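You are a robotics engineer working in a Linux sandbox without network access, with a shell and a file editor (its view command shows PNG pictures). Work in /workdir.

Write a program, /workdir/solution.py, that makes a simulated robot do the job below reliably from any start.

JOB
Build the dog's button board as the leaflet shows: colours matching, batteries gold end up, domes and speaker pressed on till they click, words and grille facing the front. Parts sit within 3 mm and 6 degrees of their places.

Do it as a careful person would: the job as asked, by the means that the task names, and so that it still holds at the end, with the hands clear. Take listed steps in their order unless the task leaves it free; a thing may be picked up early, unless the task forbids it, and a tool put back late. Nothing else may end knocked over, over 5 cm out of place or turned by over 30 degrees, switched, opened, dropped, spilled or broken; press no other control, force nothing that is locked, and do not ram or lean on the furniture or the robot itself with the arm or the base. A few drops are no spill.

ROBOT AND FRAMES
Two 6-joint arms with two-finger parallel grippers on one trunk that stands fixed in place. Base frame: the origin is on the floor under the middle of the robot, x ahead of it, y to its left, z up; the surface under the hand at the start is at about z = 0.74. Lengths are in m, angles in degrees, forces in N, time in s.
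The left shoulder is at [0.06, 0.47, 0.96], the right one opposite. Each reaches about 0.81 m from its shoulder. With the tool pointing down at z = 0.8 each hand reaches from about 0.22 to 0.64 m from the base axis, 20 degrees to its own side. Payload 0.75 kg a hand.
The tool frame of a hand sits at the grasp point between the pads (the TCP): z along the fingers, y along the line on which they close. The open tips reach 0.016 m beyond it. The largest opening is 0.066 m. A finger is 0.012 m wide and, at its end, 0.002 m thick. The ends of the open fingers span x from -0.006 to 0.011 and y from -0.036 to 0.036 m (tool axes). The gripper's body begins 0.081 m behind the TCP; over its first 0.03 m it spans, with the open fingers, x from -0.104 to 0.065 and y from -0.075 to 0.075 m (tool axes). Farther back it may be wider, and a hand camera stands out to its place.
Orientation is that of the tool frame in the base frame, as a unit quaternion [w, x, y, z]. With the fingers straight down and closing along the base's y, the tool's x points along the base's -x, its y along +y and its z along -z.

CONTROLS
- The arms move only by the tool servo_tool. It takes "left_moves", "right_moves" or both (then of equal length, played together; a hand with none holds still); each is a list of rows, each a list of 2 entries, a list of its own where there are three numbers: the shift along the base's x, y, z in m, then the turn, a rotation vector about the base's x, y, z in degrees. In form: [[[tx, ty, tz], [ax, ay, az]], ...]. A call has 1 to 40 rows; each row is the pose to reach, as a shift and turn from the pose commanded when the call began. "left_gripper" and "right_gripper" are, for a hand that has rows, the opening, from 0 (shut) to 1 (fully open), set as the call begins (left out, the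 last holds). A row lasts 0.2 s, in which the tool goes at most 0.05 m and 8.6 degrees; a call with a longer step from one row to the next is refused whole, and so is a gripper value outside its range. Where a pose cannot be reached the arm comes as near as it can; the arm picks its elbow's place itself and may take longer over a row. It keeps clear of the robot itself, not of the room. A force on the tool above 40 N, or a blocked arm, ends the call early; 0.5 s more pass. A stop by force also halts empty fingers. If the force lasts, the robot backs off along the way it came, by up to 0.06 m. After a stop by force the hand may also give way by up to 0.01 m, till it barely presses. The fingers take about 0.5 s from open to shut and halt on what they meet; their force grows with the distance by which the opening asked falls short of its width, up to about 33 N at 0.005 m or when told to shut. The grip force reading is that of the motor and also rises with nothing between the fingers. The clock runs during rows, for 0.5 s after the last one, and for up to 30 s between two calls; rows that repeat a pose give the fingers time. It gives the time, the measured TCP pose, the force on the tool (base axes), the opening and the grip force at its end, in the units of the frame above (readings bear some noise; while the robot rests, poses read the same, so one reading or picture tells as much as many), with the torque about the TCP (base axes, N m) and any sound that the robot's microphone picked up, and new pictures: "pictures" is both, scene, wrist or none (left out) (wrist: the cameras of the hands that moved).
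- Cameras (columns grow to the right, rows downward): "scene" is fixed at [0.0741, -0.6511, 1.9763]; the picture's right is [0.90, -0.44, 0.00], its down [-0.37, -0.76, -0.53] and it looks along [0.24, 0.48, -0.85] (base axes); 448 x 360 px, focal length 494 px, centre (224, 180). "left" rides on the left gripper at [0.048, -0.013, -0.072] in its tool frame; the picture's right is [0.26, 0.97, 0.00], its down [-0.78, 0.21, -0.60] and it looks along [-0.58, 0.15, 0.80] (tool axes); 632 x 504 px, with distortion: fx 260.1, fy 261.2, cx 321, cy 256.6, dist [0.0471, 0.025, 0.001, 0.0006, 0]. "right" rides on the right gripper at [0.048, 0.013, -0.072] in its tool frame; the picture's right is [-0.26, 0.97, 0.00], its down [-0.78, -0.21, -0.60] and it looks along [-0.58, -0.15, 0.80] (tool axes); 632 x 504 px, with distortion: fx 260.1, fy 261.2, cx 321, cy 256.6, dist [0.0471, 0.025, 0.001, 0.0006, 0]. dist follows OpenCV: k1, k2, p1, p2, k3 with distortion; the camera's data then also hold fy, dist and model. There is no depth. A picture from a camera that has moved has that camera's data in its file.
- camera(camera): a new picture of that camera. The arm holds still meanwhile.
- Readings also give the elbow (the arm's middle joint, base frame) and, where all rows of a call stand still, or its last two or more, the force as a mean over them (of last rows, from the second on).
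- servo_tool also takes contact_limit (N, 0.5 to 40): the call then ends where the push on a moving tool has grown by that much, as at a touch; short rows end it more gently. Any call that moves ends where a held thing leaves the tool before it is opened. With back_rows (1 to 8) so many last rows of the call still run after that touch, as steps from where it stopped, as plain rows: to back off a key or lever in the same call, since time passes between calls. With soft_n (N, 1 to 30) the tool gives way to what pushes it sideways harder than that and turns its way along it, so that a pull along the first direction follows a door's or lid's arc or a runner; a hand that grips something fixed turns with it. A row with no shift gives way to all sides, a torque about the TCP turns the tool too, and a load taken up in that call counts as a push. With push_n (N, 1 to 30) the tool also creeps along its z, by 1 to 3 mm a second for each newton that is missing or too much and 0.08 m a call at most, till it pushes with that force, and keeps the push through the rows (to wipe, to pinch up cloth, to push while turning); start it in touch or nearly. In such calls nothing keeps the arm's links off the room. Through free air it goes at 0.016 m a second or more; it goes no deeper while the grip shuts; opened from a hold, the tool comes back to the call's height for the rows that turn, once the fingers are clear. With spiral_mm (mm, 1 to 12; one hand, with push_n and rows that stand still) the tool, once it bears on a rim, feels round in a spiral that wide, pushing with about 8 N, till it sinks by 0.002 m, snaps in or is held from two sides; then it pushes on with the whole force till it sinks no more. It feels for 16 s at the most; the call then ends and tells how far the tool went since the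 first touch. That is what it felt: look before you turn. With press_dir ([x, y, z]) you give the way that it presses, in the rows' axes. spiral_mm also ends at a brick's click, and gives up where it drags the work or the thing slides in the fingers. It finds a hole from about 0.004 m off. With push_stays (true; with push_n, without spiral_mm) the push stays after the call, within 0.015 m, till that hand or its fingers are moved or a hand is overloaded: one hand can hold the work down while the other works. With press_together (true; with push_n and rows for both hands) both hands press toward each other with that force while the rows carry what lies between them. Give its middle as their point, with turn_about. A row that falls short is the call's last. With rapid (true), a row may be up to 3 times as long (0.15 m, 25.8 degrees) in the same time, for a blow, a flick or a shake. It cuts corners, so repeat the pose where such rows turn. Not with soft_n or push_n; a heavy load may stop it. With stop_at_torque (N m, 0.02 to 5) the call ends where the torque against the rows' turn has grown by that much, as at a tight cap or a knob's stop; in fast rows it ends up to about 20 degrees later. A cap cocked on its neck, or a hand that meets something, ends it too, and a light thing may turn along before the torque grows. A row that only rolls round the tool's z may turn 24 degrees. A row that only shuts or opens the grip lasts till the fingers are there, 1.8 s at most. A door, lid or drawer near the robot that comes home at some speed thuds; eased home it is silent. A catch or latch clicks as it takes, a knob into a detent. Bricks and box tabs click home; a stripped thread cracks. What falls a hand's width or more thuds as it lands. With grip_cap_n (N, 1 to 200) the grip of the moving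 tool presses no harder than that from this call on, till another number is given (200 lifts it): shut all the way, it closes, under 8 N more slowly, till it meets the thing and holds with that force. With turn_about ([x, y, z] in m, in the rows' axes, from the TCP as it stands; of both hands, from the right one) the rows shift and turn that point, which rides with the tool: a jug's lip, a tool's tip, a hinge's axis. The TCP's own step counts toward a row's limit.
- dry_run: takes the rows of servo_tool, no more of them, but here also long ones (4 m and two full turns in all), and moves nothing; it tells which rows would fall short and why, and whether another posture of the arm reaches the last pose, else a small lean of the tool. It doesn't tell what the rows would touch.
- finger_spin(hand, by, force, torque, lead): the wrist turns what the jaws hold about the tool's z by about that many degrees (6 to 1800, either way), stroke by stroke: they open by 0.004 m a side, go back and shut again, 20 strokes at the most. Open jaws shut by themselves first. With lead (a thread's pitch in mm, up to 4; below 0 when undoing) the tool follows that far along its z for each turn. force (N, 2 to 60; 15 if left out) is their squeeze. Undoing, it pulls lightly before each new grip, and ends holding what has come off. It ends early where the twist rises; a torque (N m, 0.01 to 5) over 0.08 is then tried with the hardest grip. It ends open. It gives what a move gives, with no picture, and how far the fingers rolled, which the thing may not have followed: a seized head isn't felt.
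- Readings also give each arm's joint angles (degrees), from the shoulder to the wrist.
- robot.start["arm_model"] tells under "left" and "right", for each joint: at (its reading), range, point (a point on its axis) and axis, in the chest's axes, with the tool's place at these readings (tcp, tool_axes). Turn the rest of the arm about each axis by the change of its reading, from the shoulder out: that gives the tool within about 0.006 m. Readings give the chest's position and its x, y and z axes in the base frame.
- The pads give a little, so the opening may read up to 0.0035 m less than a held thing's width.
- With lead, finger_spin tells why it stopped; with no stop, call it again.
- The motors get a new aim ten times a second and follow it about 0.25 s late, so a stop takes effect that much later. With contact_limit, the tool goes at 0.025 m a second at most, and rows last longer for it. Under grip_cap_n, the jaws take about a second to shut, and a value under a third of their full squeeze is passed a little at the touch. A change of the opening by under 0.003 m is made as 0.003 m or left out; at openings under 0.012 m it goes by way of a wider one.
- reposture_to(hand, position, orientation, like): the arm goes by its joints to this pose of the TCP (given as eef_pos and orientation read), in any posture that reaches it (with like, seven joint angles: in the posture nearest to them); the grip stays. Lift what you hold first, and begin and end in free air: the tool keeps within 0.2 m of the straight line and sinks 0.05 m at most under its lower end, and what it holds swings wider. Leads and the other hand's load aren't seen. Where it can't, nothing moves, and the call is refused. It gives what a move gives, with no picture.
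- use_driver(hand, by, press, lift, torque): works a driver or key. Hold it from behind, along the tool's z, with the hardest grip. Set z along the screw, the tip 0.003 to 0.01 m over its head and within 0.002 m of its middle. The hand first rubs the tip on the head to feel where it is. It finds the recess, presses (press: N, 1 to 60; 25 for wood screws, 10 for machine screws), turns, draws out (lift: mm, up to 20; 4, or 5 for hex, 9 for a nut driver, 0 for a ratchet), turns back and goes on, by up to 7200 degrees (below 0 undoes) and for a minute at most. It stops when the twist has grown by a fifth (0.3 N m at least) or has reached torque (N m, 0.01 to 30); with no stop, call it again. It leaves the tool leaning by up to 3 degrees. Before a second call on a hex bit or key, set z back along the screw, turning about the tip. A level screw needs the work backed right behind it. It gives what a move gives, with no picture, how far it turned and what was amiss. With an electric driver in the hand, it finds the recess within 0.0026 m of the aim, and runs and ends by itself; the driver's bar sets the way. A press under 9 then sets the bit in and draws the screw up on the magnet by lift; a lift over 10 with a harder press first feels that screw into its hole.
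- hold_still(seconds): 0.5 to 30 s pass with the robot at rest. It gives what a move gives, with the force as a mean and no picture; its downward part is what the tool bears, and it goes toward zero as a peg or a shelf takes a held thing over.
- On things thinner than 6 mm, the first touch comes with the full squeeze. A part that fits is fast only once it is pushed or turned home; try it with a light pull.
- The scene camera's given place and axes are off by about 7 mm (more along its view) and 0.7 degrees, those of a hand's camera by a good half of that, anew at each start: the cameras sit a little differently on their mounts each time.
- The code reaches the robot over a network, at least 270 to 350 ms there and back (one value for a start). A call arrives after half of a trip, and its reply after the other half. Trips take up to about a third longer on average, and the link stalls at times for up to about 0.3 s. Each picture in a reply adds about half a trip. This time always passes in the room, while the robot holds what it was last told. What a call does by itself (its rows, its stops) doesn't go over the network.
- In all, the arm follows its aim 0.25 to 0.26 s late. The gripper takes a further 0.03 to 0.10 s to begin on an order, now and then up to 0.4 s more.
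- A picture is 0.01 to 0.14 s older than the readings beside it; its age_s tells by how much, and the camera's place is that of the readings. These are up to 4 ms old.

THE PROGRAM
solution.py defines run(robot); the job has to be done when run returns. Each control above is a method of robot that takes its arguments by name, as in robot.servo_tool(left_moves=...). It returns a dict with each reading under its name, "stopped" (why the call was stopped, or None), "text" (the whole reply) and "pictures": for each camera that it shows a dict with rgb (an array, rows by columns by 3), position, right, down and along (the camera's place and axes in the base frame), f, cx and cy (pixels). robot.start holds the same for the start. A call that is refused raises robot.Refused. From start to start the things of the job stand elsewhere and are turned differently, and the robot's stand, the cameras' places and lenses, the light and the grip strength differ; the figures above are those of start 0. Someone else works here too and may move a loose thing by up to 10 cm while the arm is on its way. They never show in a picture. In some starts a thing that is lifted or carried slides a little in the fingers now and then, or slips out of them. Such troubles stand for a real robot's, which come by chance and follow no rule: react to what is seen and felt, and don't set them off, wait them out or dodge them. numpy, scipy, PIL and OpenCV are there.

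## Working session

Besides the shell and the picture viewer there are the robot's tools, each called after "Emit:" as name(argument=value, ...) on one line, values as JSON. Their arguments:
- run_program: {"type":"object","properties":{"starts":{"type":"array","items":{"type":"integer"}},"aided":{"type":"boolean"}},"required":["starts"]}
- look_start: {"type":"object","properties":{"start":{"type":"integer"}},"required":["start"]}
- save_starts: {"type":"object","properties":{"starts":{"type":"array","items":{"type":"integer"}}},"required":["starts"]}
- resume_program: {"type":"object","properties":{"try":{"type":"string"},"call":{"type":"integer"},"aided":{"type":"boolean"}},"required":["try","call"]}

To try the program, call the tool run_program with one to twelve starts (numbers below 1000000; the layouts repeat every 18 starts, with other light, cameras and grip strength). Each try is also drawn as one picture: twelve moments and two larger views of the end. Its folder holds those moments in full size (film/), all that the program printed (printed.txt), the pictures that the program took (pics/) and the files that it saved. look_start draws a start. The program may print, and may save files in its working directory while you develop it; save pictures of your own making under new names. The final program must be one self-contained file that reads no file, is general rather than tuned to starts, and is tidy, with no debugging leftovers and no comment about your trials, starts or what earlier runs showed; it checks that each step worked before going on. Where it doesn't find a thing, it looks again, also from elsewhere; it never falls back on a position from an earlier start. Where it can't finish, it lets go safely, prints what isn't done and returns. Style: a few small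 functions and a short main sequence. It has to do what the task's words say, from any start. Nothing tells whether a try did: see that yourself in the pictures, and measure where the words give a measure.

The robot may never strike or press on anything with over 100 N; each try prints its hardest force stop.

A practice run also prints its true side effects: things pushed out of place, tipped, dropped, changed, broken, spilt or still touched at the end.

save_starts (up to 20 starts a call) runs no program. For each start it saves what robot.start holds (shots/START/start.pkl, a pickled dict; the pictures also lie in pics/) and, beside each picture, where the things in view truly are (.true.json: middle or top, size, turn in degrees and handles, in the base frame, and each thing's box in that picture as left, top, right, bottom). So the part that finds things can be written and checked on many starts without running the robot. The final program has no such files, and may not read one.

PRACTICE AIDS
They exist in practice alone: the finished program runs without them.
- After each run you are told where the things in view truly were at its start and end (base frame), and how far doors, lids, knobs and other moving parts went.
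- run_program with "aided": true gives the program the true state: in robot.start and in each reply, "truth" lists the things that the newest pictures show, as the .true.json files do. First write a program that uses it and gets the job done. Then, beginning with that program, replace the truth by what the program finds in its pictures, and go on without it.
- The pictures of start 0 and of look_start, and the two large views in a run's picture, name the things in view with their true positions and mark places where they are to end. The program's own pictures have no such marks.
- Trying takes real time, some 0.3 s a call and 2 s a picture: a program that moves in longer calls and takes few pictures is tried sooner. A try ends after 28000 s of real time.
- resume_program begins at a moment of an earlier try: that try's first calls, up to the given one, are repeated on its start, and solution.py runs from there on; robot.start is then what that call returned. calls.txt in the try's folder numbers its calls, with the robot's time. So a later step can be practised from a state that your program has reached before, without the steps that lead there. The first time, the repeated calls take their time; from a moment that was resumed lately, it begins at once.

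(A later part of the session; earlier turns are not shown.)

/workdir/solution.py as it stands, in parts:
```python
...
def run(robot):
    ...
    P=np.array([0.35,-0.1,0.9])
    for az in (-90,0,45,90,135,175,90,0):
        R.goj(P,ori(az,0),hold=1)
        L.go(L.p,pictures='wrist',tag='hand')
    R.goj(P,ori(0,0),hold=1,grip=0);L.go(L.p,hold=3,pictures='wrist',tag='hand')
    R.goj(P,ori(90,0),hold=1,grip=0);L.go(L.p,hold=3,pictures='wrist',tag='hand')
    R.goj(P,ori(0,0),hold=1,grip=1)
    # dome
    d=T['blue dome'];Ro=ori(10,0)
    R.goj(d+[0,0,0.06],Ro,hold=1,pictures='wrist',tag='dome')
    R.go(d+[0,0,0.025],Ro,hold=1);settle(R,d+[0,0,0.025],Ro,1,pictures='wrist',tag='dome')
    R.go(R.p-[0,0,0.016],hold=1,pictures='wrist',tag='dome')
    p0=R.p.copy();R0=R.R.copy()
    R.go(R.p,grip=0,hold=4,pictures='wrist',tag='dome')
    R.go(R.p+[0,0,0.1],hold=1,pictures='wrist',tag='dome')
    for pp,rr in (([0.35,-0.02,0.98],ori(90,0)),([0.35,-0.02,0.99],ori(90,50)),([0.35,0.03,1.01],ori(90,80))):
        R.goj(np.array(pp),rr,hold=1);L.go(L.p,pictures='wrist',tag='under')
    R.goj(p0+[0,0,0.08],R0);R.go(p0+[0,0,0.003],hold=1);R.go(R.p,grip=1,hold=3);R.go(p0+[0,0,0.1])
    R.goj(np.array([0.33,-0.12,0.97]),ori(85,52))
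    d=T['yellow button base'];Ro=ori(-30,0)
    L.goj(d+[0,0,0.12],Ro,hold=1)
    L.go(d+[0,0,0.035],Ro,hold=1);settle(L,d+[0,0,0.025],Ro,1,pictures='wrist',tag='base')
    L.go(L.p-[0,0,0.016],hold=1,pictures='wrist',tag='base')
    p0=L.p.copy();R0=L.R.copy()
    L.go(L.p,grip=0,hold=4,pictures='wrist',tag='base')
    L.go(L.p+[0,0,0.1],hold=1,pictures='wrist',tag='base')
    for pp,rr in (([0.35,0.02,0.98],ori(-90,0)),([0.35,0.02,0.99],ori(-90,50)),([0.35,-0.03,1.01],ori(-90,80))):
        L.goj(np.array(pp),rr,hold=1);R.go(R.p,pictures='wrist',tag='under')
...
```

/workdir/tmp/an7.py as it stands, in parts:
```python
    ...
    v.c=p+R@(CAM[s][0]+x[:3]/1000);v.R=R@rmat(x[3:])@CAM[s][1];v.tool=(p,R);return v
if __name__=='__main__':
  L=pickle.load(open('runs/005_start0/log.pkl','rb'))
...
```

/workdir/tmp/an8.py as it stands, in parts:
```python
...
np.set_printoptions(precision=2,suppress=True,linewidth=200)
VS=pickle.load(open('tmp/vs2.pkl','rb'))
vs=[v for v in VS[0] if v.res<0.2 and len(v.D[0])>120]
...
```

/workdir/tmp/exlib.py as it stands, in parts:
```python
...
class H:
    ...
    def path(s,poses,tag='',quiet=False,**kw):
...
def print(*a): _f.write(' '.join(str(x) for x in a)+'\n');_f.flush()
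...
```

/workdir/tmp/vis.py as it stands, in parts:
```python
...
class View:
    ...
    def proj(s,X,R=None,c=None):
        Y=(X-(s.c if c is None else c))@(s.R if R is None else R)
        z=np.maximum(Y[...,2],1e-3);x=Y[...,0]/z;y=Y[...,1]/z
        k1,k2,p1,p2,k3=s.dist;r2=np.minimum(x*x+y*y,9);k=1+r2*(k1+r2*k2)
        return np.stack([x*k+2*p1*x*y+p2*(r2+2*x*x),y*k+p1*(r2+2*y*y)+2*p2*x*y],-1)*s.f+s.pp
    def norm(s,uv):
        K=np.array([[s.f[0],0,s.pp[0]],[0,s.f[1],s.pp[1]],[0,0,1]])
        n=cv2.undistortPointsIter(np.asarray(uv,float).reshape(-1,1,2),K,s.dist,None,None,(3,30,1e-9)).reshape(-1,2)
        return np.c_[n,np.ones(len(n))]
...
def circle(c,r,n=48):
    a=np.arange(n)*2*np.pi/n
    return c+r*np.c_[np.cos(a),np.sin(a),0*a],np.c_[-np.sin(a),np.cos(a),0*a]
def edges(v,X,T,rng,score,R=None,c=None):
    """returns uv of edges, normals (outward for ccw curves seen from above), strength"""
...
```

View /workdir/tmp/a.png

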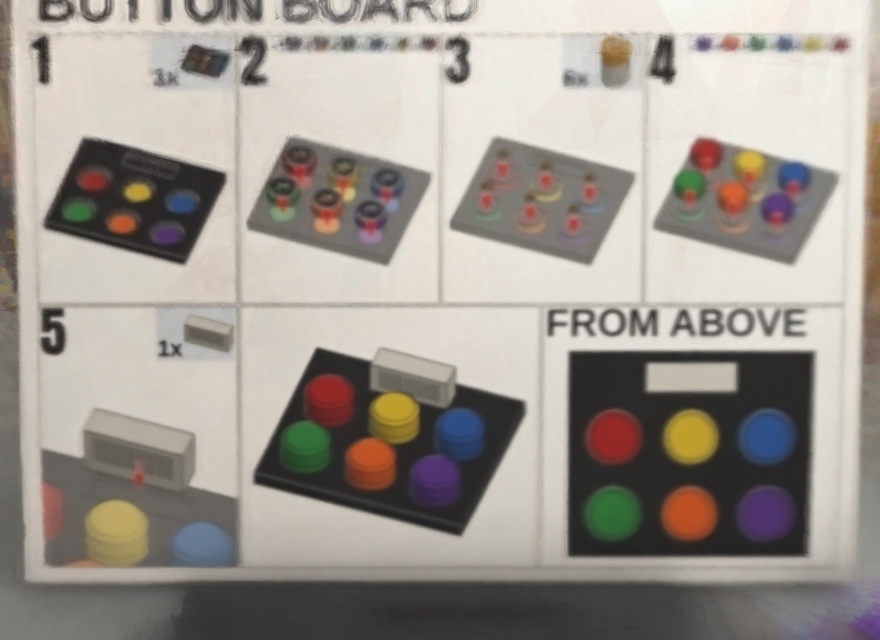

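```bash
cd /workdir; cat > tmp/an9.py <<'E'
import sys;sys.path.insert(0,'tmp')
from vis import *
import pickle
np.set_printoptions(precision=2,suppress=True,linewidth=200)
VS=pickle.load(open('tmp/vs2.pkl','rb'))
def chroma(I): return I.max(-1)-I.min(-1)
def lum(I): return I.mean(-1)
def fitcurve(vs,make,x0,score,rngs=(6,3,2,2),thr=10,name=''):
    x=np.array(x0,float)
    for rng in rngs:
        D=[]
        for v in vs:
            X,T,m=make(v,x);e,n,w=edges(v,X,T,rng,score);k=(w>thr)&m&(((X-v.c)@v.R)[:,2]>0.03)
            if k.sum()>4:D.append((v,k,e[k],n[k]))
        r=least_squares(lambda x:np.concatenate([((v.proj(make(v,x)[0][k])-e)*n).sum(1) for v,k,e,n in D]),x,loss='cauchy',f_scale=0.3,diff_step=1e-6)
        x=r.x
    print(name,x,len(r.fun),'%.2f'%np.median(abs(r.fun)))
    return x
def circ(side):
    def f(v,x):
        X,T=circle(x[:3]/1000,x[3]/1000);d=(v.c-x[:3]/1000)[:2];u=((X[:,:2]-x[:2]/1000)@d/x[3]*1000-x[3]/1000)/np.linalg.norm(d)
        return X,T,{'all':u>-9,'far':u<-0.1,'near':u>0.1}[side]
    return f
col_out=lambda a,b,a1,b1:(chroma(b1)-chroma(a1))*(chroma(a)<0.5*chroma(b))
col_in=lambda a,b,a1,b1:(chroma(a1)-chroma(b1))*(chroma(b)<0.5*chroma(a))
anyedge=lambda a,b,a1,b1:np.linalg.norm(a1-b1,axis=-1)
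if __name__=='__main__':
  for st in(0,11):
    vs=[v for v in VS[st] if v.res<0.2 and len(v.D[0])>120]
    T=vs[0].o['truth']
    allT={(t['name'],tuple(t['centre'])) for v in vs for t in v.o['truth']}
    for nm,c in sorted(allT):
        c=np.array(c)*1000;near=[v for v in vs if np.linalg.norm(v.c-c/1000)<0.27]
        if len(near)<6: continue
        if nm in('yellow button base','red button base'):
            print(nm,c)
            fitcurve(near,circ('far'),[c[0],c[1],761,22],col_out,name='collar top far')
            fitcurve(near,circ('near'),[c[0],c[1],756,22],col_out,name='collar foot near')
            fitcurve(near,circ('far'),[c[0],c[1],756,27],col_in,name='body top far')
            fitcurve(near,circ('near'),[c[0],c[1],740,27],col_in,name='body foot near')
            fitcurve(near,circ('near'),[c[0],c[1],761,8.5],col_in,name='hole near',rngs=(3,2,2))
        if nm in('blue dome','orange dome'):
            print(nm,c)
            fitcurve(near,circ('far'),[c[0],c[1],761,26],col_in,name='top far')
            fitcurve(near,circ('near'),[c[0],c[1],740,27],col_in,name='foot near')
            fitcurve(near,circ('near'),[c[0],c[1],762,24],anyedge,name='top near',rngs=(3,2,2),thr=6)
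        if nm=='short battery' and st==0:
            print(nm,c)
            fitcurve(near,circ('far'),[c[0],c[1],766,8],col_in,name='top far')
            fitcurve(near,circ('near'),[c[0],c[1],760,8],col_in,name='gold foot near',rngs=(4,3,2))
E
python3 tmp/an9.py
python3 - <<'E'
import pickle,cv2,numpy as np
L=pickle.load(open('/workdir/runs/005_start0/log.pkl','rb'))
l=[o for o in L if o['tag'] in('dome','base') and o['pictures']]
f=lambda o,b,s=3.4:cv2.resize(o['pictures'][o['side']]['rgb'][b[1]:b[1]+190,b[0]:b[0]+190,::-1],None,fx=s,fy=s,interpolation=cv2.INTER_CUBIC)
cv2.imwrite('/workdir/tmp/a.png',np.hstack([f(l[4],(230,140)),f(l[6],(210,140)),f(l[5],(440,100))]))
E
```

```text
blue dome [ 428. -189.  751.]
top far [ 428.76 -189.2   758.52   26.99] 298 0.13
foot near [ 428.77 -189.18  740.88   27.  ] 119 0.18
top near [ 428.78 -189.14  762.53   22.99] 129 0.18
red button base [528. 161. 750.]
collar top far [529.55 161.15 759.03  22.6 ] 158 0.18
collar foot near [529.39 161.1  756.26  22.15] 186 0.14
body top far [529.41 161.17 757.33  26.77] 179 0.23
body foot near [529.4  161.17 741.83  26.85] 173 0.12
hole near [529.37 161.09 760.74   8.23] 164 0.28
short battery [322.  44. 753.]
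top far [322.78  43.73 766.37   7.48] 228 0.14
gold foot near [322.71  43.82 758.38   7.42] 157 0.26
short battery [342. 262. 753.]Traceback (most recent call last):
  File "/workdir/tmp/an9.py", line 49, in <module>
    fitcurve(near,circ('far'),[c[0],c[1],766,8],col_in,name='top far')
    ~~~~~~~~^^^^^^^^^^^^^^^^^^^^^^^^^^^^^^^^^^^^^^^^^^^^^^^^^^^^^^^^^^
  File "/workdir/tmp/an9.py", line 15, in fitcurve
    r=least_squares(lambda x:np.concatenate([((v.proj(make(v,x)[0][k])-e)*n).sum(1) for v,k,e,n in D]),x,loss='cauchy',f_scale=0.3,diff_step=1e-6)
    return func(*args, **kwargs)
    vector_fun = VectorFunction(
        fun_wrapped,
    ...<6 lines>...
        workers=workers
    )
    self._update_fun()
    ~~~~~~~~~~~~~~~~^^
    self.f = self.fun_wrapped(xp_copy(self.x))
             ~~~~~~~~~~~~~~~~^^^^^^^^^^^^^^^^^
    return np.atleast_1d(self.fun(x))
                         ~~~~~~~~^^^
    return self.f(x, *self.args, **self.kwargs)
           ~~~~~~^^^^^^^^^^^^^^^^^^^^^^^^^^^^^^
  File "/workdir/tmp/an9.py", line 15, in <lambda>
    r=least_squares(lambda x:np.concatenate([((v.proj(make(v,x)[0][k])-e)*n).sum(1) for v,k,e,n in D]),x,loss='cauchy',f_scale=0.3,diff_step=1e-6)
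                             ~~~~~~~~~~~~~~^^^^^^^^^^^^^^^^^^^^^^^^^^^^^^^^^^^^^^^^^^^^^^^^^^^^^^^^^^^
ValueError: need at least one array to concatenate
```

View /workdir/tmp/a.png

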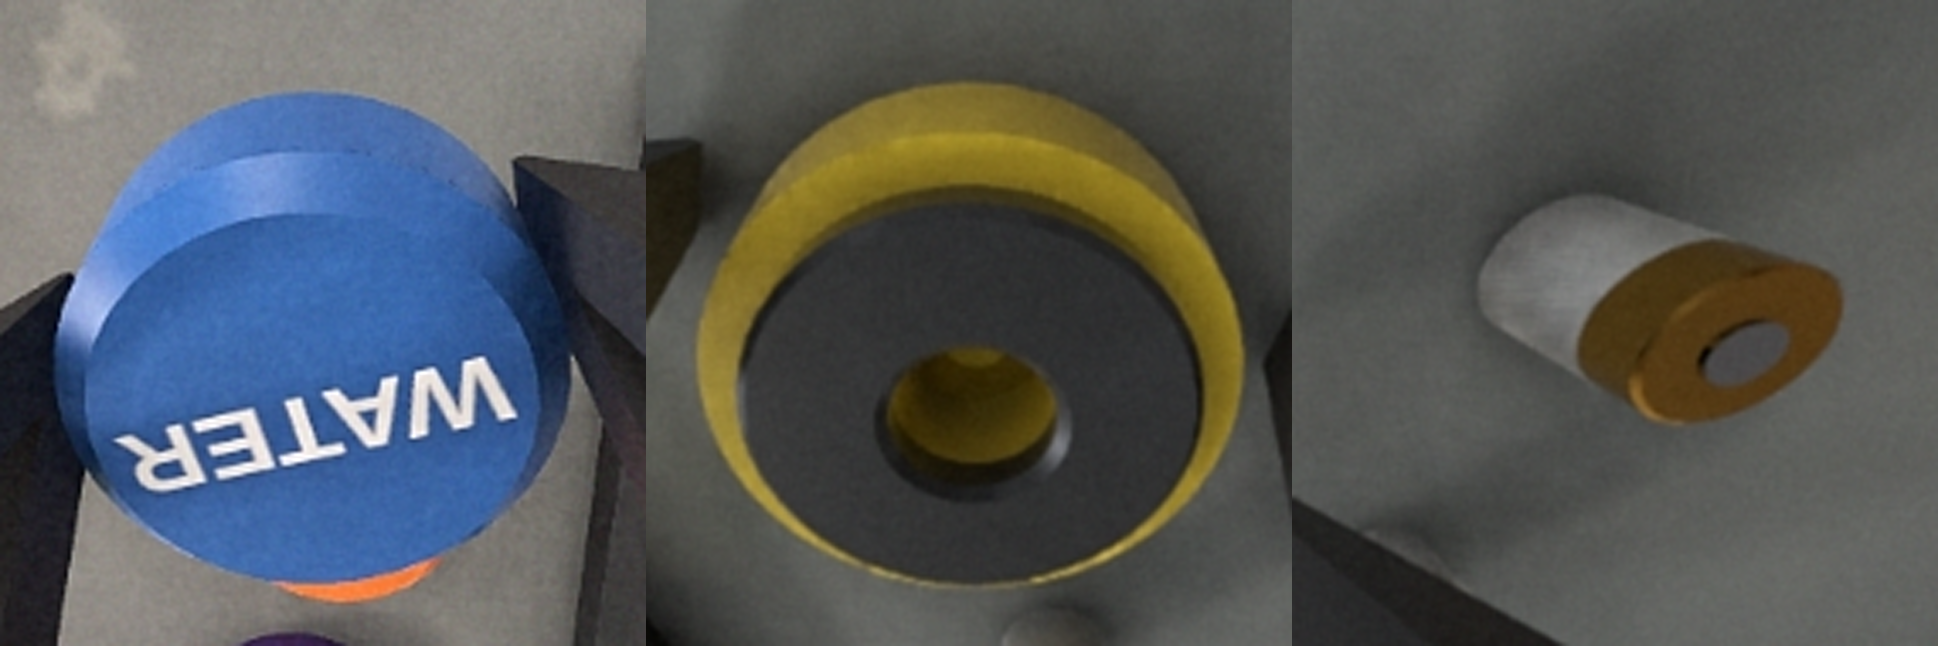

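```bash
cd /workdir && ls && ls tmp runs && cat tmp/kin.py && cat tmp/exlib.py | tail -n +60
```

```text
pics
runs
shots
solution.py
start0
tmp
runs:
002_start0
003_start0
003_start11
003_start13
003_start3
004_start0
005_start0

tmp:
D.pkl
a.png
an1.py
an2.py
an3.py
an4.py
an5.py
an6.py
an7.py
an8.py
an9.py
b.png
c.png
exlib.py
kin.py
v.py
vis.py
vs.pkl
vs2.pkl
import numpy as np
from scipy.spatial.transform import Rotation as Rot
DOWN=np.diag([-1.,1.,-1.])
def quat2R(q): return Rot.from_quat([q[1],q[2],q[3],q[0]]).as_matrix()
def Rz(a): c,s=np.cos(np.radians(a)),np.sin(np.radians(a)); return np.array([[c,-s,0],[s,c,0],[0,0,1.]])
def Ry(a): c,s=np.cos(np.radians(a)),np.sin(np.radians(a)); return np.array([[c,0,s],[0,1.,0],[-s,0,c]])
def Rx(a): c,s=np.cos(np.radians(a)),np.sin(np.radians(a)); return np.array([[1.,0,0],[0,c,-s],[0,s,c]])
def rvec(R): return Rot.from_matrix(R).as_rotvec(degrees=True)
def rmat(v): return Rot.from_rotvec(v,degrees=True).as_matrix()
SH={'left':np.array([0.06,0.47,0.96]),'right':np.array([0.06,-0.47,0.96])}
SG={'left':np.array([-1,1,1,-1,1,-1.]),'right':np.ones(6)}
UP=np.array([0.06,0,0.3]);FA=0.3;TL=0.1997
FLIP=np.diag([1.,1,1])
def q6(o,side):
    q=np.array(o[side+'_joint angles']); return np.delete(q,2)*SG[side]
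def fk(side,q,full=False):
    R1=Rz(q[0]);R2=R1@Ry(q[1]);e=SH[side]+R2@UP
    R3=R2@Ry(q[2]);w=e+R3[:,2]*FA
    R4=R3@Rz(q[3]);R5=R4@Ry(q[4]);R6=R5@Rz(q[5])
    p=w+R6[:,2]*TL
    if full:
        ax=np.array([[0,0,1.],R1[:,1],R1[:,1],R3[:,2],R4[:,1],R5[:,2]]);pt=np.array([SH[side],SH[side],e,w,w,w])
        return p,R6,ax,pt
    return p,R6
def jac(side,q):
    p,R,ax,pt=fk(side,q,True)
    return np.vstack([np.cross(ax,p-pt).T,ax.T])
def ik(side,p,R):
    w=p-R[:,2]*TL-SH[side]
    q1=np.degrees(np.arctan2(w[1],w[0]));r=np.hypot(w[0],w[1]);d=np.linalg.norm(w);a=np.linalg.norm(UP)
    c=(d*d-a*a-FA*FA)/(2*a*FA)
    if abs(c)>1: return None
    e=np.arccos(c);off=np.arctan2(UP[0],UP[2])
    q2=np.degrees(np.arctan2(r,w[2])-np.arctan2(FA*np.sin(e),a+FA*np.cos(e))-off);q3=np.degrees(e+off)
    M=(Rz(q1)@Ry(q2+q3)).T@R
    q5=np.degrees(np.arccos(np.clip(M[2,2],-1,1)));q4=np.degrees(np.arctan2(M[1,2],M[0,2]));q6=np.degrees(np.arctan2(M[2,1],-M[2,0]))
    return np.array([q1,q2,q3,q4,q5,q6])
def ori(az,tilt): return Rz(az)@Ry(-tilt)@DOWN
def heading(side,p): return np.degrees(np.arctan2(p[1]-SH[side][1],p[0]-SH[side][0]))
    def go(s,p,R=None,step=0.03,astep=7,hold=0,**kw):
        R=s.R if R is None else R
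        d=np.array(p)-s.p; rv=rvec(R@s.R.T)
        n=int(max(1,np.ceil(np.linalg.norm(d)/step),np.ceil(np.linalg.norm(rv)/astep)))
        return s.path([(s.p+d*min(k/n,1),rmat(rv*min(k/n,1))@s.R) for k in range(1,n+1+hold)],**kw)
    def goj(s,p,R,hold=0,**kw):
        q0=ik(s.side,s.p,s.R);q1=ik(s.side,np.array(p),R)
        n=int(max(1,np.ceil(np.linalg.norm(p-s.p)/0.03),np.ceil(np.abs(q1-q0).max()/6),np.ceil(np.linalg.norm(rvec(R@s.R.T))/6)))
        return s.path([fk(s.side,q0+(q1-q0)*min(k/n,1)) for k in range(1,n+1+hold)],**kw)
def dump(): pickle.dump(LOG,open('log.pkl','wb'))
CAM={'left':(np.array([48.3,-12.75,-73.93])/1000,rmat([-31.11,-23.96,72.45])),'right':(np.array([48.35,12.75,-71.48])/1000,rmat([-25.65,-33.39,100.81]))}
def proj(side,p,R,X):
    c=p+R@CAM[side][0];Y=(X-c)@(R@CAM[side][1])
    return Y[:,:2]/Y[:,2:]*260+[321,256],Y[:,2]
def vis(side,uv):
    u,v=uv.T
    if side=='left':u=642-u
    return (u>30)&(u<600)&(v>25)&((v<165)|((u>265)&(u<385+(v-200)*0.5)&(v<400))|((u<265)&(v<200)))
import sys
_f=open('dbg.txt','w')
def print(*a): _f.write(' '.join(str(x) for x in a)+'\n');_f.flush()
def settle(a,p,R,n=2,**kw):
    for k in range(n):
        o=a.last;m=np.array(o[a.side+'_eef_pos']);Rm=quat2R(o[a.side+'_orientation'])
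        a.go(a.p+p-m,R@Rm.T@a.R,hold=1,**kw)
```

```bash
cd /workdir && cat tmp/vis.py && cat tmp/an6.py && cat tmp/an7.py && cat tmp/v.py && cat solution.py | tail -n 70
```

```text
import numpy as np, cv2
from kin import *
from scipy.optimize import least_squares
COL=['red','orange','yellow','green','blue','purple']
HUE={'red':(345,370),'orange':(11,33),'yellow':(38,65),'green':(95,165),'blue':(195,232),'purple':(250,300)}
class View:
    def __init__(s,p):
        s.rgb=p['rgb'];s.c=np.array(p['position'],float)
        s.R=Rot.from_matrix(np.array([p['right'],p['down'],p['along']]).T).as_matrix()
        s.f=np.array([p['f'],p.get('fy',p['f'])]);s.pp=np.array([p['cx'],p['cy']],float);s.dist=np.array(p.get('dist',np.zeros(5)),float)
        s.img=s.rgb.astype(np.float32);s.c0=s.c.copy();s.R0=s.R.copy()
    def proj(s,X,R=None,c=None):
        Y=(X-(s.c if c is None else c))@(s.R if R is None else R)
        z=np.maximum(Y[...,2],1e-3);x=Y[...,0]/z;y=Y[...,1]/z
        k1,k2,p1,p2,k3=s.dist;r2=np.minimum(x*x+y*y,9);k=1+r2*(k1+r2*k2)
        return np.stack([x*k+2*p1*x*y+p2*(r2+2*x*x),y*k+p1*(r2+2*y*y)+2*p2*x*y],-1)*s.f+s.pp
    def norm(s,uv):
        K=np.array([[s.f[0],0,s.pp[0]],[0,s.f[1],s.pp[1]],[0,0,1]])
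        n=cv2.undistortPointsIter(np.asarray(uv,float).reshape(-1,1,2),K,s.dist,None,None,(3,30,1e-9)).reshape(-1,2)
        return np.c_[n,np.ones(len(n))]
    def hit(s,uv,z):
        d=s.norm(uv)@s.R.T
        return s.c+d*((z-s.c[2])/d[:,2])[:,None]
    def sample(s,uv,img=None):
        uv=uv.astype(np.float32)
        return cv2.remap(s.img if img is None else img,uv[...,0],uv[...,1],cv2.INTER_LINEAR,borderValue=0)
def classes(rgb):
    h=cv2.cvtColor(np.ascontiguousarray(rgb,np.float32)/255,cv2.COLOR_RGB2HSV)
    out={}
    for c,(a,b) in HUE.items():
        out[c]=((h[...,0]-a)%360<b-a)&(h[...,1]>0.33)&(h[...,2]>0.2)
    return out
def circle(c,r,n=48):
    a=np.arange(n)*2*np.pi/n
    return c+r*np.c_[np.cos(a),np.sin(a),0*a],np.c_[-np.sin(a),np.cos(a),0*a]
def edges(v,X,T,rng,score,R=None,c=None):
    """returns uv of edges, normals (outward for ccw curves seen from above), strength"""
    uv=v.proj(X,R,c);t=v.proj(X+T*1e-4,R,c)-uv;t/=np.linalg.norm(t,axis=1,keepdims=True)+1e-12
    n=np.c_[-t[:,1],t[:,0]]
    s=np.arange(-rng-2,rng+2.01,0.5)
    P=uv[:,None]+s[None,:,None]*n[:,None]
    I=sum(v.sample(P+k*t[:,None]) for k in(-1,0,1))/3
    g=score(I[:,:-8],I[:,8:],I[:,2:-6],I[:,6:-2])
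    k=np.clip(g.argmax(1),1,g.shape[1]-2);i=np.arange(len(k))
    a,b,cc=g[i,k-1],g[i,k],g[i,k+1]
    d=np.clip(0.5*(a-cc)/np.minimum(a-2*b+cc,-1e-6),-1,1)
    e=uv+(s[4:-4][k]+0.5*d)[:,None]*n
    H,W=v.rgb.shape[:2]
    good=(e[:,0]>4)&(e[:,0]<W-5)&(e[:,1]>4)&(e[:,1]<H-5)&(b>=a)&(b>=cc)
    return e,n,b*good
def topview(v,x0,x1,y0,y1,z,res=0.0005):
    x=np.arange(x1,x0,-res);y=np.arange(y1,y0,-res)
    X=np.stack(np.broadcast_arrays(x[:,None],y[None,:],z),-1)
    return v.sample(v.proj(X))
import sys;sys.path.insert(0,'tmp')
from vis import *
import pickle
np.set_printoptions(precision=2,suppress=True,linewidth=200)
CAM={'left':(np.array([48.3,-12.75,-73.93])/1000,rmat([-31.11,-23.96,72.45])),'right':(np.array([48.35,12.75,-71.48])/1000,rmat([-25.65,-33.39,100.81]))}
D=pickle.load(open('tmp/D.pkl','rb'))
def grav(side,q):
    p,R,ax,pt=fk(side,q,True)
    e,w=pt[2],pt[3];s=pt[1]
    ms=[(0.79,s+(e-s)*0.69,1),(0.32,e+(w-e)*0.35,2),(0.41,e+(w-e)*0.84,3),(0.115,w+R[:,2]*0.047,4),(0.6,w+R[:,2]*0.105-R[:,0]*0.028,5)]
    return np.array([sum(ax[j]@np.cross(c-pt[j],[0,0,-9.81*m]) for m,c,l in ms if l>=j) for j in range(6)])
def model(side,r,x,mode):
    q=r['q']+x[:6]
    g=r['g']
    if 'g' in mode: q=q+x[15:21]*g
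    if 'b' in mode: q=q+x[21:27]*np.tanh(g/0.05)
    if 'd' in mode: q=q+x[27:33]*np.tanh(r['dq']/2)
    p,R=fk(side,q)
    c=p+R@(CAM[side][0]+x[6:9]/1000);Rc=R@rmat(x[9:12])@CAM[side][1]
    ct=r['b']+Rz(x[14])@(r['c']-r['b'])+[x[12]/1000,x[13]/1000,0];Rt=Rz(x[14])@r['R']
    # error at the tcp
    pt=ct+Rt@Rc.T@(p-c)
    return np.r_[(pt-p)*1000,rvec(Rt@Rc.T)]
sig=np.r_[[3]*6,[4]*3,[0.5]*3,0.3,0.3,0.3,[1]*6,[0.5]*6,[0.5]*6]
if __name__=='__main__':
 for k,rows in D.items():
    side=k[1]
    for r in rows:r['g']=grav(side,r['q'])
    print(k,len(rows))
    for mode in ('','g','gb','gbd'):
        f=lambda x:np.r_[np.concatenate([model(side,r,x,mode)/[.5,.5,.5,.12,.12,.12] for r in rows]),x/sig]
        s=least_squares(f,np.zeros(33),loss='soft_l1');x=s.x
        e=np.array([model(side,r,x,mode) for r in rows])
        print('  ',mode.ljust(3),'rms',np.sqrt((e**2).mean(0)),end=' ')
        if mode in('g',): print('off',x[:6],'cam',x[6:12],'b',x[12:15],'g',x[15:21])
        elif mode=='gbd': print('g',x[15:21],'bl',x[21:27],'d',x[27:33])
        else: print()
import sys;sys.path.insert(0,'tmp')
from vis import *
import pickle
CAM={'left':(np.array([48.3,-12.75,-73.93])/1000,rmat([-31.11,-23.96,72.45])),'right':(np.array([48.35,12.75,-71.48])/1000,rmat([-25.65,-33.39,100.81]))}
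OFF={'left':([-0.23,0.34,-0.28,1.21,1.26,0.47],[-0.31,2.53,1.52,-0.24,0.36,-0.01]),'right':([-0.31,0.05,-0.17,0.44,1.48,-1.24],[1.95,1.21,-5.58,-0.1,-0.15,-0.04])}
def tool(o,s): return fk(s,ik(s,np.array(o[s+'_eef_pos']),quat2R(o[s+'_orientation']))+OFF[s][0])
def view(o):
    s=o['side'];v=View(o['pictures'][s]);Rr=v.R0@CAM[s][1].T;pr=v.c0-Rr@CAM[s][0]
    p,R=fk(s,ik(s,pr,Rr)+OFF[s][0]);x=np.array(OFF[s][1])
    v.c=p+R@(CAM[s][0]+x[:3]/1000);v.R=R@rmat(x[3:])@CAM[s][1];v.tool=(p,R);return v
if __name__=='__main__':
  L=pickle.load(open('runs/005_start0/log.pkl','rb'))
  l=[o for o in L if o['tag']=='hand'];u=[o for o in L if o['tag']=='under']
  ims=[]
  for o,ax in ((l[8],0),(l[5],0),(l[6],1),(u[0],1)):
    v=view(o);p,R=tool(o,'right')
    a=np.arange(-0.12,0.1,0.0005);z=np.arange(-0.24,0.04,0.0005)
    X=p+a[None,:,None]*R[:,ax]+z[:,None,None]*R[:,2]
    im=(255*(v.sample(v.proj(X))/255)**0.55).astype(np.uint8)[:,:,::-1].copy()
    for k in range(0,len(a),40): cv2.line(im,(k,0),(k,999),(0,255,0) if k==240 else (0,120,0),1)
    for k in range(0,len(z),40): cv2.line(im,(0,k),(999,k),(0,255,0) if k==480 else (0,120,0),1)
    ims.append(im)
  cv2.imwrite('tmp/a.png',cv2.resize(np.hstack(ims),None,fx=1.12,fy=1.12))
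  cv2.imwrite('tmp/b.png',np.hstack([cv2.resize((255*(o['pictures'][o['side']]['rgb'][200:420,210:400,::-1]/255)**0.5).astype(np.uint8),None,fx=2.6,fy=2.6,interpolation=cv2.INTER_CUBIC) for o in (u[0],u[1],u[2],u[4])]))
import sys, cv2, numpy as np
# usage: v.py out scale cols file[:x0,y0,x1,y1] ...
out=sys.argv[1]; s=float(sys.argv[2]); cols=int(sys.argv[3])
ims=[]
for a in sys.argv[4:]:
    if ':' in a:
        f,b=a.split(':'); b=list(map(int,b.split(',')))
        im=cv2.imread(f)[b[1]:b[3],b[0]:b[2]]
    else: im=cv2.imread(a)
    ims.append(cv2.resize(im,None,fx=s,fy=s,interpolation=cv2.INTER_CUBIC if s>=1 else cv2.INTER_AREA))
h=max(i.shape[0] for i in ims); w=max(i.shape[1] for i in ims)
rows=(len(ims)+cols-1)//cols
o=np.zeros((rows*h,cols*w,3),np.uint8)
for k,i in enumerate(ims):
    o[k//cols*h:k//cols*h+i.shape[0],k%cols*w:k%cols*w+i.shape[1]]=i
cv2.imwrite(out,o)
        s.p=np.array(robot.start[side+'_eef_pos']);s.R=quat2R(robot.start[side+'_orientation'])
    def path(s,poses,tag='',quiet=False,**kw):
        rows=[[list(p-s.p),list(rvec(R@s.R.T))] for p,R in poses]
        if 'grip' in kw: kw[s.side+'_gripper']=kw.pop('grip')
        o=s.r.servo_tool(**{s.side+'_moves':rows},**kw)
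        s.p,s.R=poses[-1];s.last=o
        m=np.array(o[s.side+'_eef_pos']);Rm=quat2R(o[s.side+'_orientation'])
        extra=[l for l in o['text'].split('\n') if not l.startswith(('left_','right_','chest','clock')) and 'joints allow' not in l]
        if not quiet: print(tag,s.side,'t',o['clock'],'cmd',s.p*1000,'err',(m-s.p)*1000,rvec(Rm@s.R.T),'F',o[s.side+'_force'],'open',o[s.side+'_opening'],o[s.side+'_gripper_force'],o['stopped'],extra)
        LOG.append(dict(side=s.side,cmd=(s.p.copy(),s.R.copy()),tag=tag,**o))
        return o
    def go(s,p,R=None,step=0.03,astep=7,hold=0,**kw):
        R=s.R if R is None else R
        d=np.array(p)-s.p; rv=rvec(R@s.R.T)
        n=int(max(1,np.ceil(np.linalg.norm(d)/step),np.ceil(np.linalg.norm(rv)/astep)))
        return s.path([(s.p+d*min(k/n,1),rmat(rv*min(k/n,1))@s.R) for k in range(1,n+1+hold)],**kw)
    def goj(s,p,R,hold=0,**kw):
        q0=ik(s.side,s.p,s.R);q1=ik(s.side,np.array(p),R)
        n=int(max(1,np.ceil(np.linalg.norm(p-s.p)/0.03),np.ceil(np.abs(q1-q0).max()/6),np.ceil(np.linalg.norm(rvec(R@s.R.T))/6)))
        return s.path([fk(s.side,q0+(q1-q0)*min(k/n,1)) for k in range(1,n+1+hold)],**kw)
def dump(): pickle.dump(LOG,open('log.pkl','wb'))
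CAM={'left':(np.array([48.3,-12.75,-73.93])/1000,rmat([-31.11,-23.96,72.45])),'right':(np.array([48.35,12.75,-71.48])/1000,rmat([-25.65,-33.39,100.81]))}
def proj(side,p,R,X):
    c=p+R@CAM[side][0];Y=(X-c)@(R@CAM[side][1])
    return Y[:,:2]/Y[:,2:]*260+[321,256],Y[:,2]
def vis(side,uv):
    u,v=uv.T
    if side=='left':u=642-u
    return (u>30)&(u<600)&(v>25)&((v<165)|((u>265)&(u<385+(v-200)*0.5)&(v<400))|((u<265)&(v<200)))
import sys
_f=open('dbg.txt','w')
def print(*a): _f.write(' '.join(str(x) for x in a)+'\n');_f.flush()
def settle(a,p,R,n=2,**kw):
    for k in range(n):
        o=a.last;m=np.array(o[a.side+'_eef_pos']);Rm=quat2R(o[a.side+'_orientation'])
        a.go(a.p+p-m,R@Rm.T@a.R,hold=1,**kw)
def run(robot):
    T={t['name']:np.array(t['centre']) for t in robot.start['truth']}
    L=H(robot,'left');R=H(robot,'right')
    L.goj(np.array([0.33,0.12,0.97]),ori(-85,52))
    P=np.array([0.35,-0.1,0.9])
    for az in (-90,0,45,90,135,175,90,0):
        R.goj(P,ori(az,0),hold=1)
        L.go(L.p,pictures='wrist',tag='hand')
    R.goj(P,ori(0,0),hold=1,grip=0);L.go(L.p,hold=3,pictures='wrist',tag='hand')
    R.goj(P,ori(90,0),hold=1,grip=0);L.go(L.p,hold=3,pictures='wrist',tag='hand')
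    R.goj(P,ori(0,0),hold=1,grip=1)
    # dome
    d=T['blue dome'];Ro=ori(10,0)
    R.goj(d+[0,0,0.06],Ro,hold=1,pictures='wrist',tag='dome')
    R.go(d+[0,0,0.025],Ro,hold=1);settle(R,d+[0,0,0.025],Ro,1,pictures='wrist',tag='dome')
    R.go(R.p-[0,0,0.016],hold=1,pictures='wrist',tag='dome')
    p0=R.p.copy();R0=R.R.copy()
    R.go(R.p,grip=0,hold=4,pictures='wrist',tag='dome')
    R.go(R.p+[0,0,0.1],hold=1,pictures='wrist',tag='dome')
    for pp,rr in (([0.35,-0.02,0.98],ori(90,0)),([0.35,-0.02,0.99],ori(90,50)),([0.35,0.03,1.01],ori(90,80))):
        R.goj(np.array(pp),rr,hold=1);L.go(L.p,pictures='wrist',tag='under')
    R.goj(p0+[0,0,0.08],R0);R.go(p0+[0,0,0.003],hold=1);R.go(R.p,grip=1,hold=3);R.go(p0+[0,0,0.1])
    R.goj(np.array([0.33,-0.12,0.97]),ori(85,52))
    d=T['yellow button base'];Ro=ori(-30,0)
    L.goj(d+[0,0,0.12],Ro,hold=1)
    L.go(d+[0,0,0.035],Ro,hold=1);settle(L,d+[0,0,0.025],Ro,1,pictures='wrist',tag='base')
    L.go(L.p-[0,0,0.016],hold=1,pictures='wrist',tag='base')
    p0=L.p.copy();R0=L.R.copy()
    L.go(L.p,grip=0,hold=4,pictures='wrist',tag='base')
    L.go(L.p+[0,0,0.1],hold=1,pictures='wrist',tag='base')
    for pp,rr in (([0.35,0.02,0.98],ori(-90,0)),([0.35,0.02,0.99],ori(-90,50)),([0.35,-0.03,1.01],ori(-90,80))):
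        L.goj(np.array(pp),rr,hold=1);R.go(R.p,pictures='wrist',tag='under')
    L.goj(p0+[0,0,0.08],R0);L.go(p0+[0,0,0.003],hold=1);L.go(L.p,grip=1,hold=3);L.go(p0+[0,0,0.1])
    dump()
```

View /workdir/start0/pics/000_scene.png

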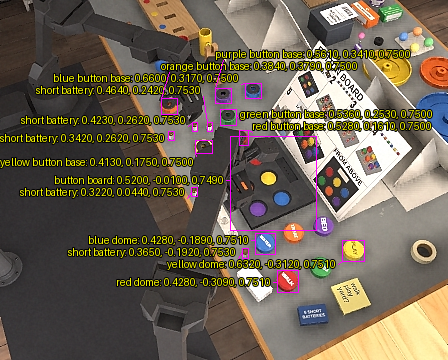

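```bash
cd /workdir && ls shots/0 shots/0/* pics | head -30; python3 tmp/v.py tmp/a.png 1.0 4 $(for s in 0 1 2 3 4 5 6 7 8 9 10 11; do ls shots/$s/pics/*scene.png 2>/dev/null || ls shots/$s/*scene.png; done); ls runs/005_start0/pics | head -80
```

```text
shots/0/start.pkl

pics:

shots/0:
pics
start.pkl

shots/0/pics:
000_left.json
000_left.png
000_left.true.json
000_right.json
000_right.png
000_right.true.json
000_scene.json
000_scene.png
000_scene.true.json
000_left.json
000_left.png
000_right.json
000_right.png
000_scene.json
000_scene.png
004_left.json
004_left.png
007_left.json
007_left.png
010_left.json
010_left.png
013_left.json
013_left.png
015_left.json
015_left.png
018_left.json
018_left.png
021_left.json
021_left.png
024_left.json
024_left.png
026_left.json
026_left.png
029_left.json
029_left.png
032_right.json
032_right.png
034_right.json
034_right.png
035_right.json
035_right.png
037_right.json
037_right.png
038_right.json
038_right.png
041_left.json
041_left.png
043_left.json
043_left.png
046_left.json
046_left.png
058_left.json
058_left.png
059_left.json
059_left.png
060_left.json
060_left.png
061_left.json
061_left.png
064_right.json
064_right.png
067_right.json
067_right.png
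069_right.json
069_right.png
```

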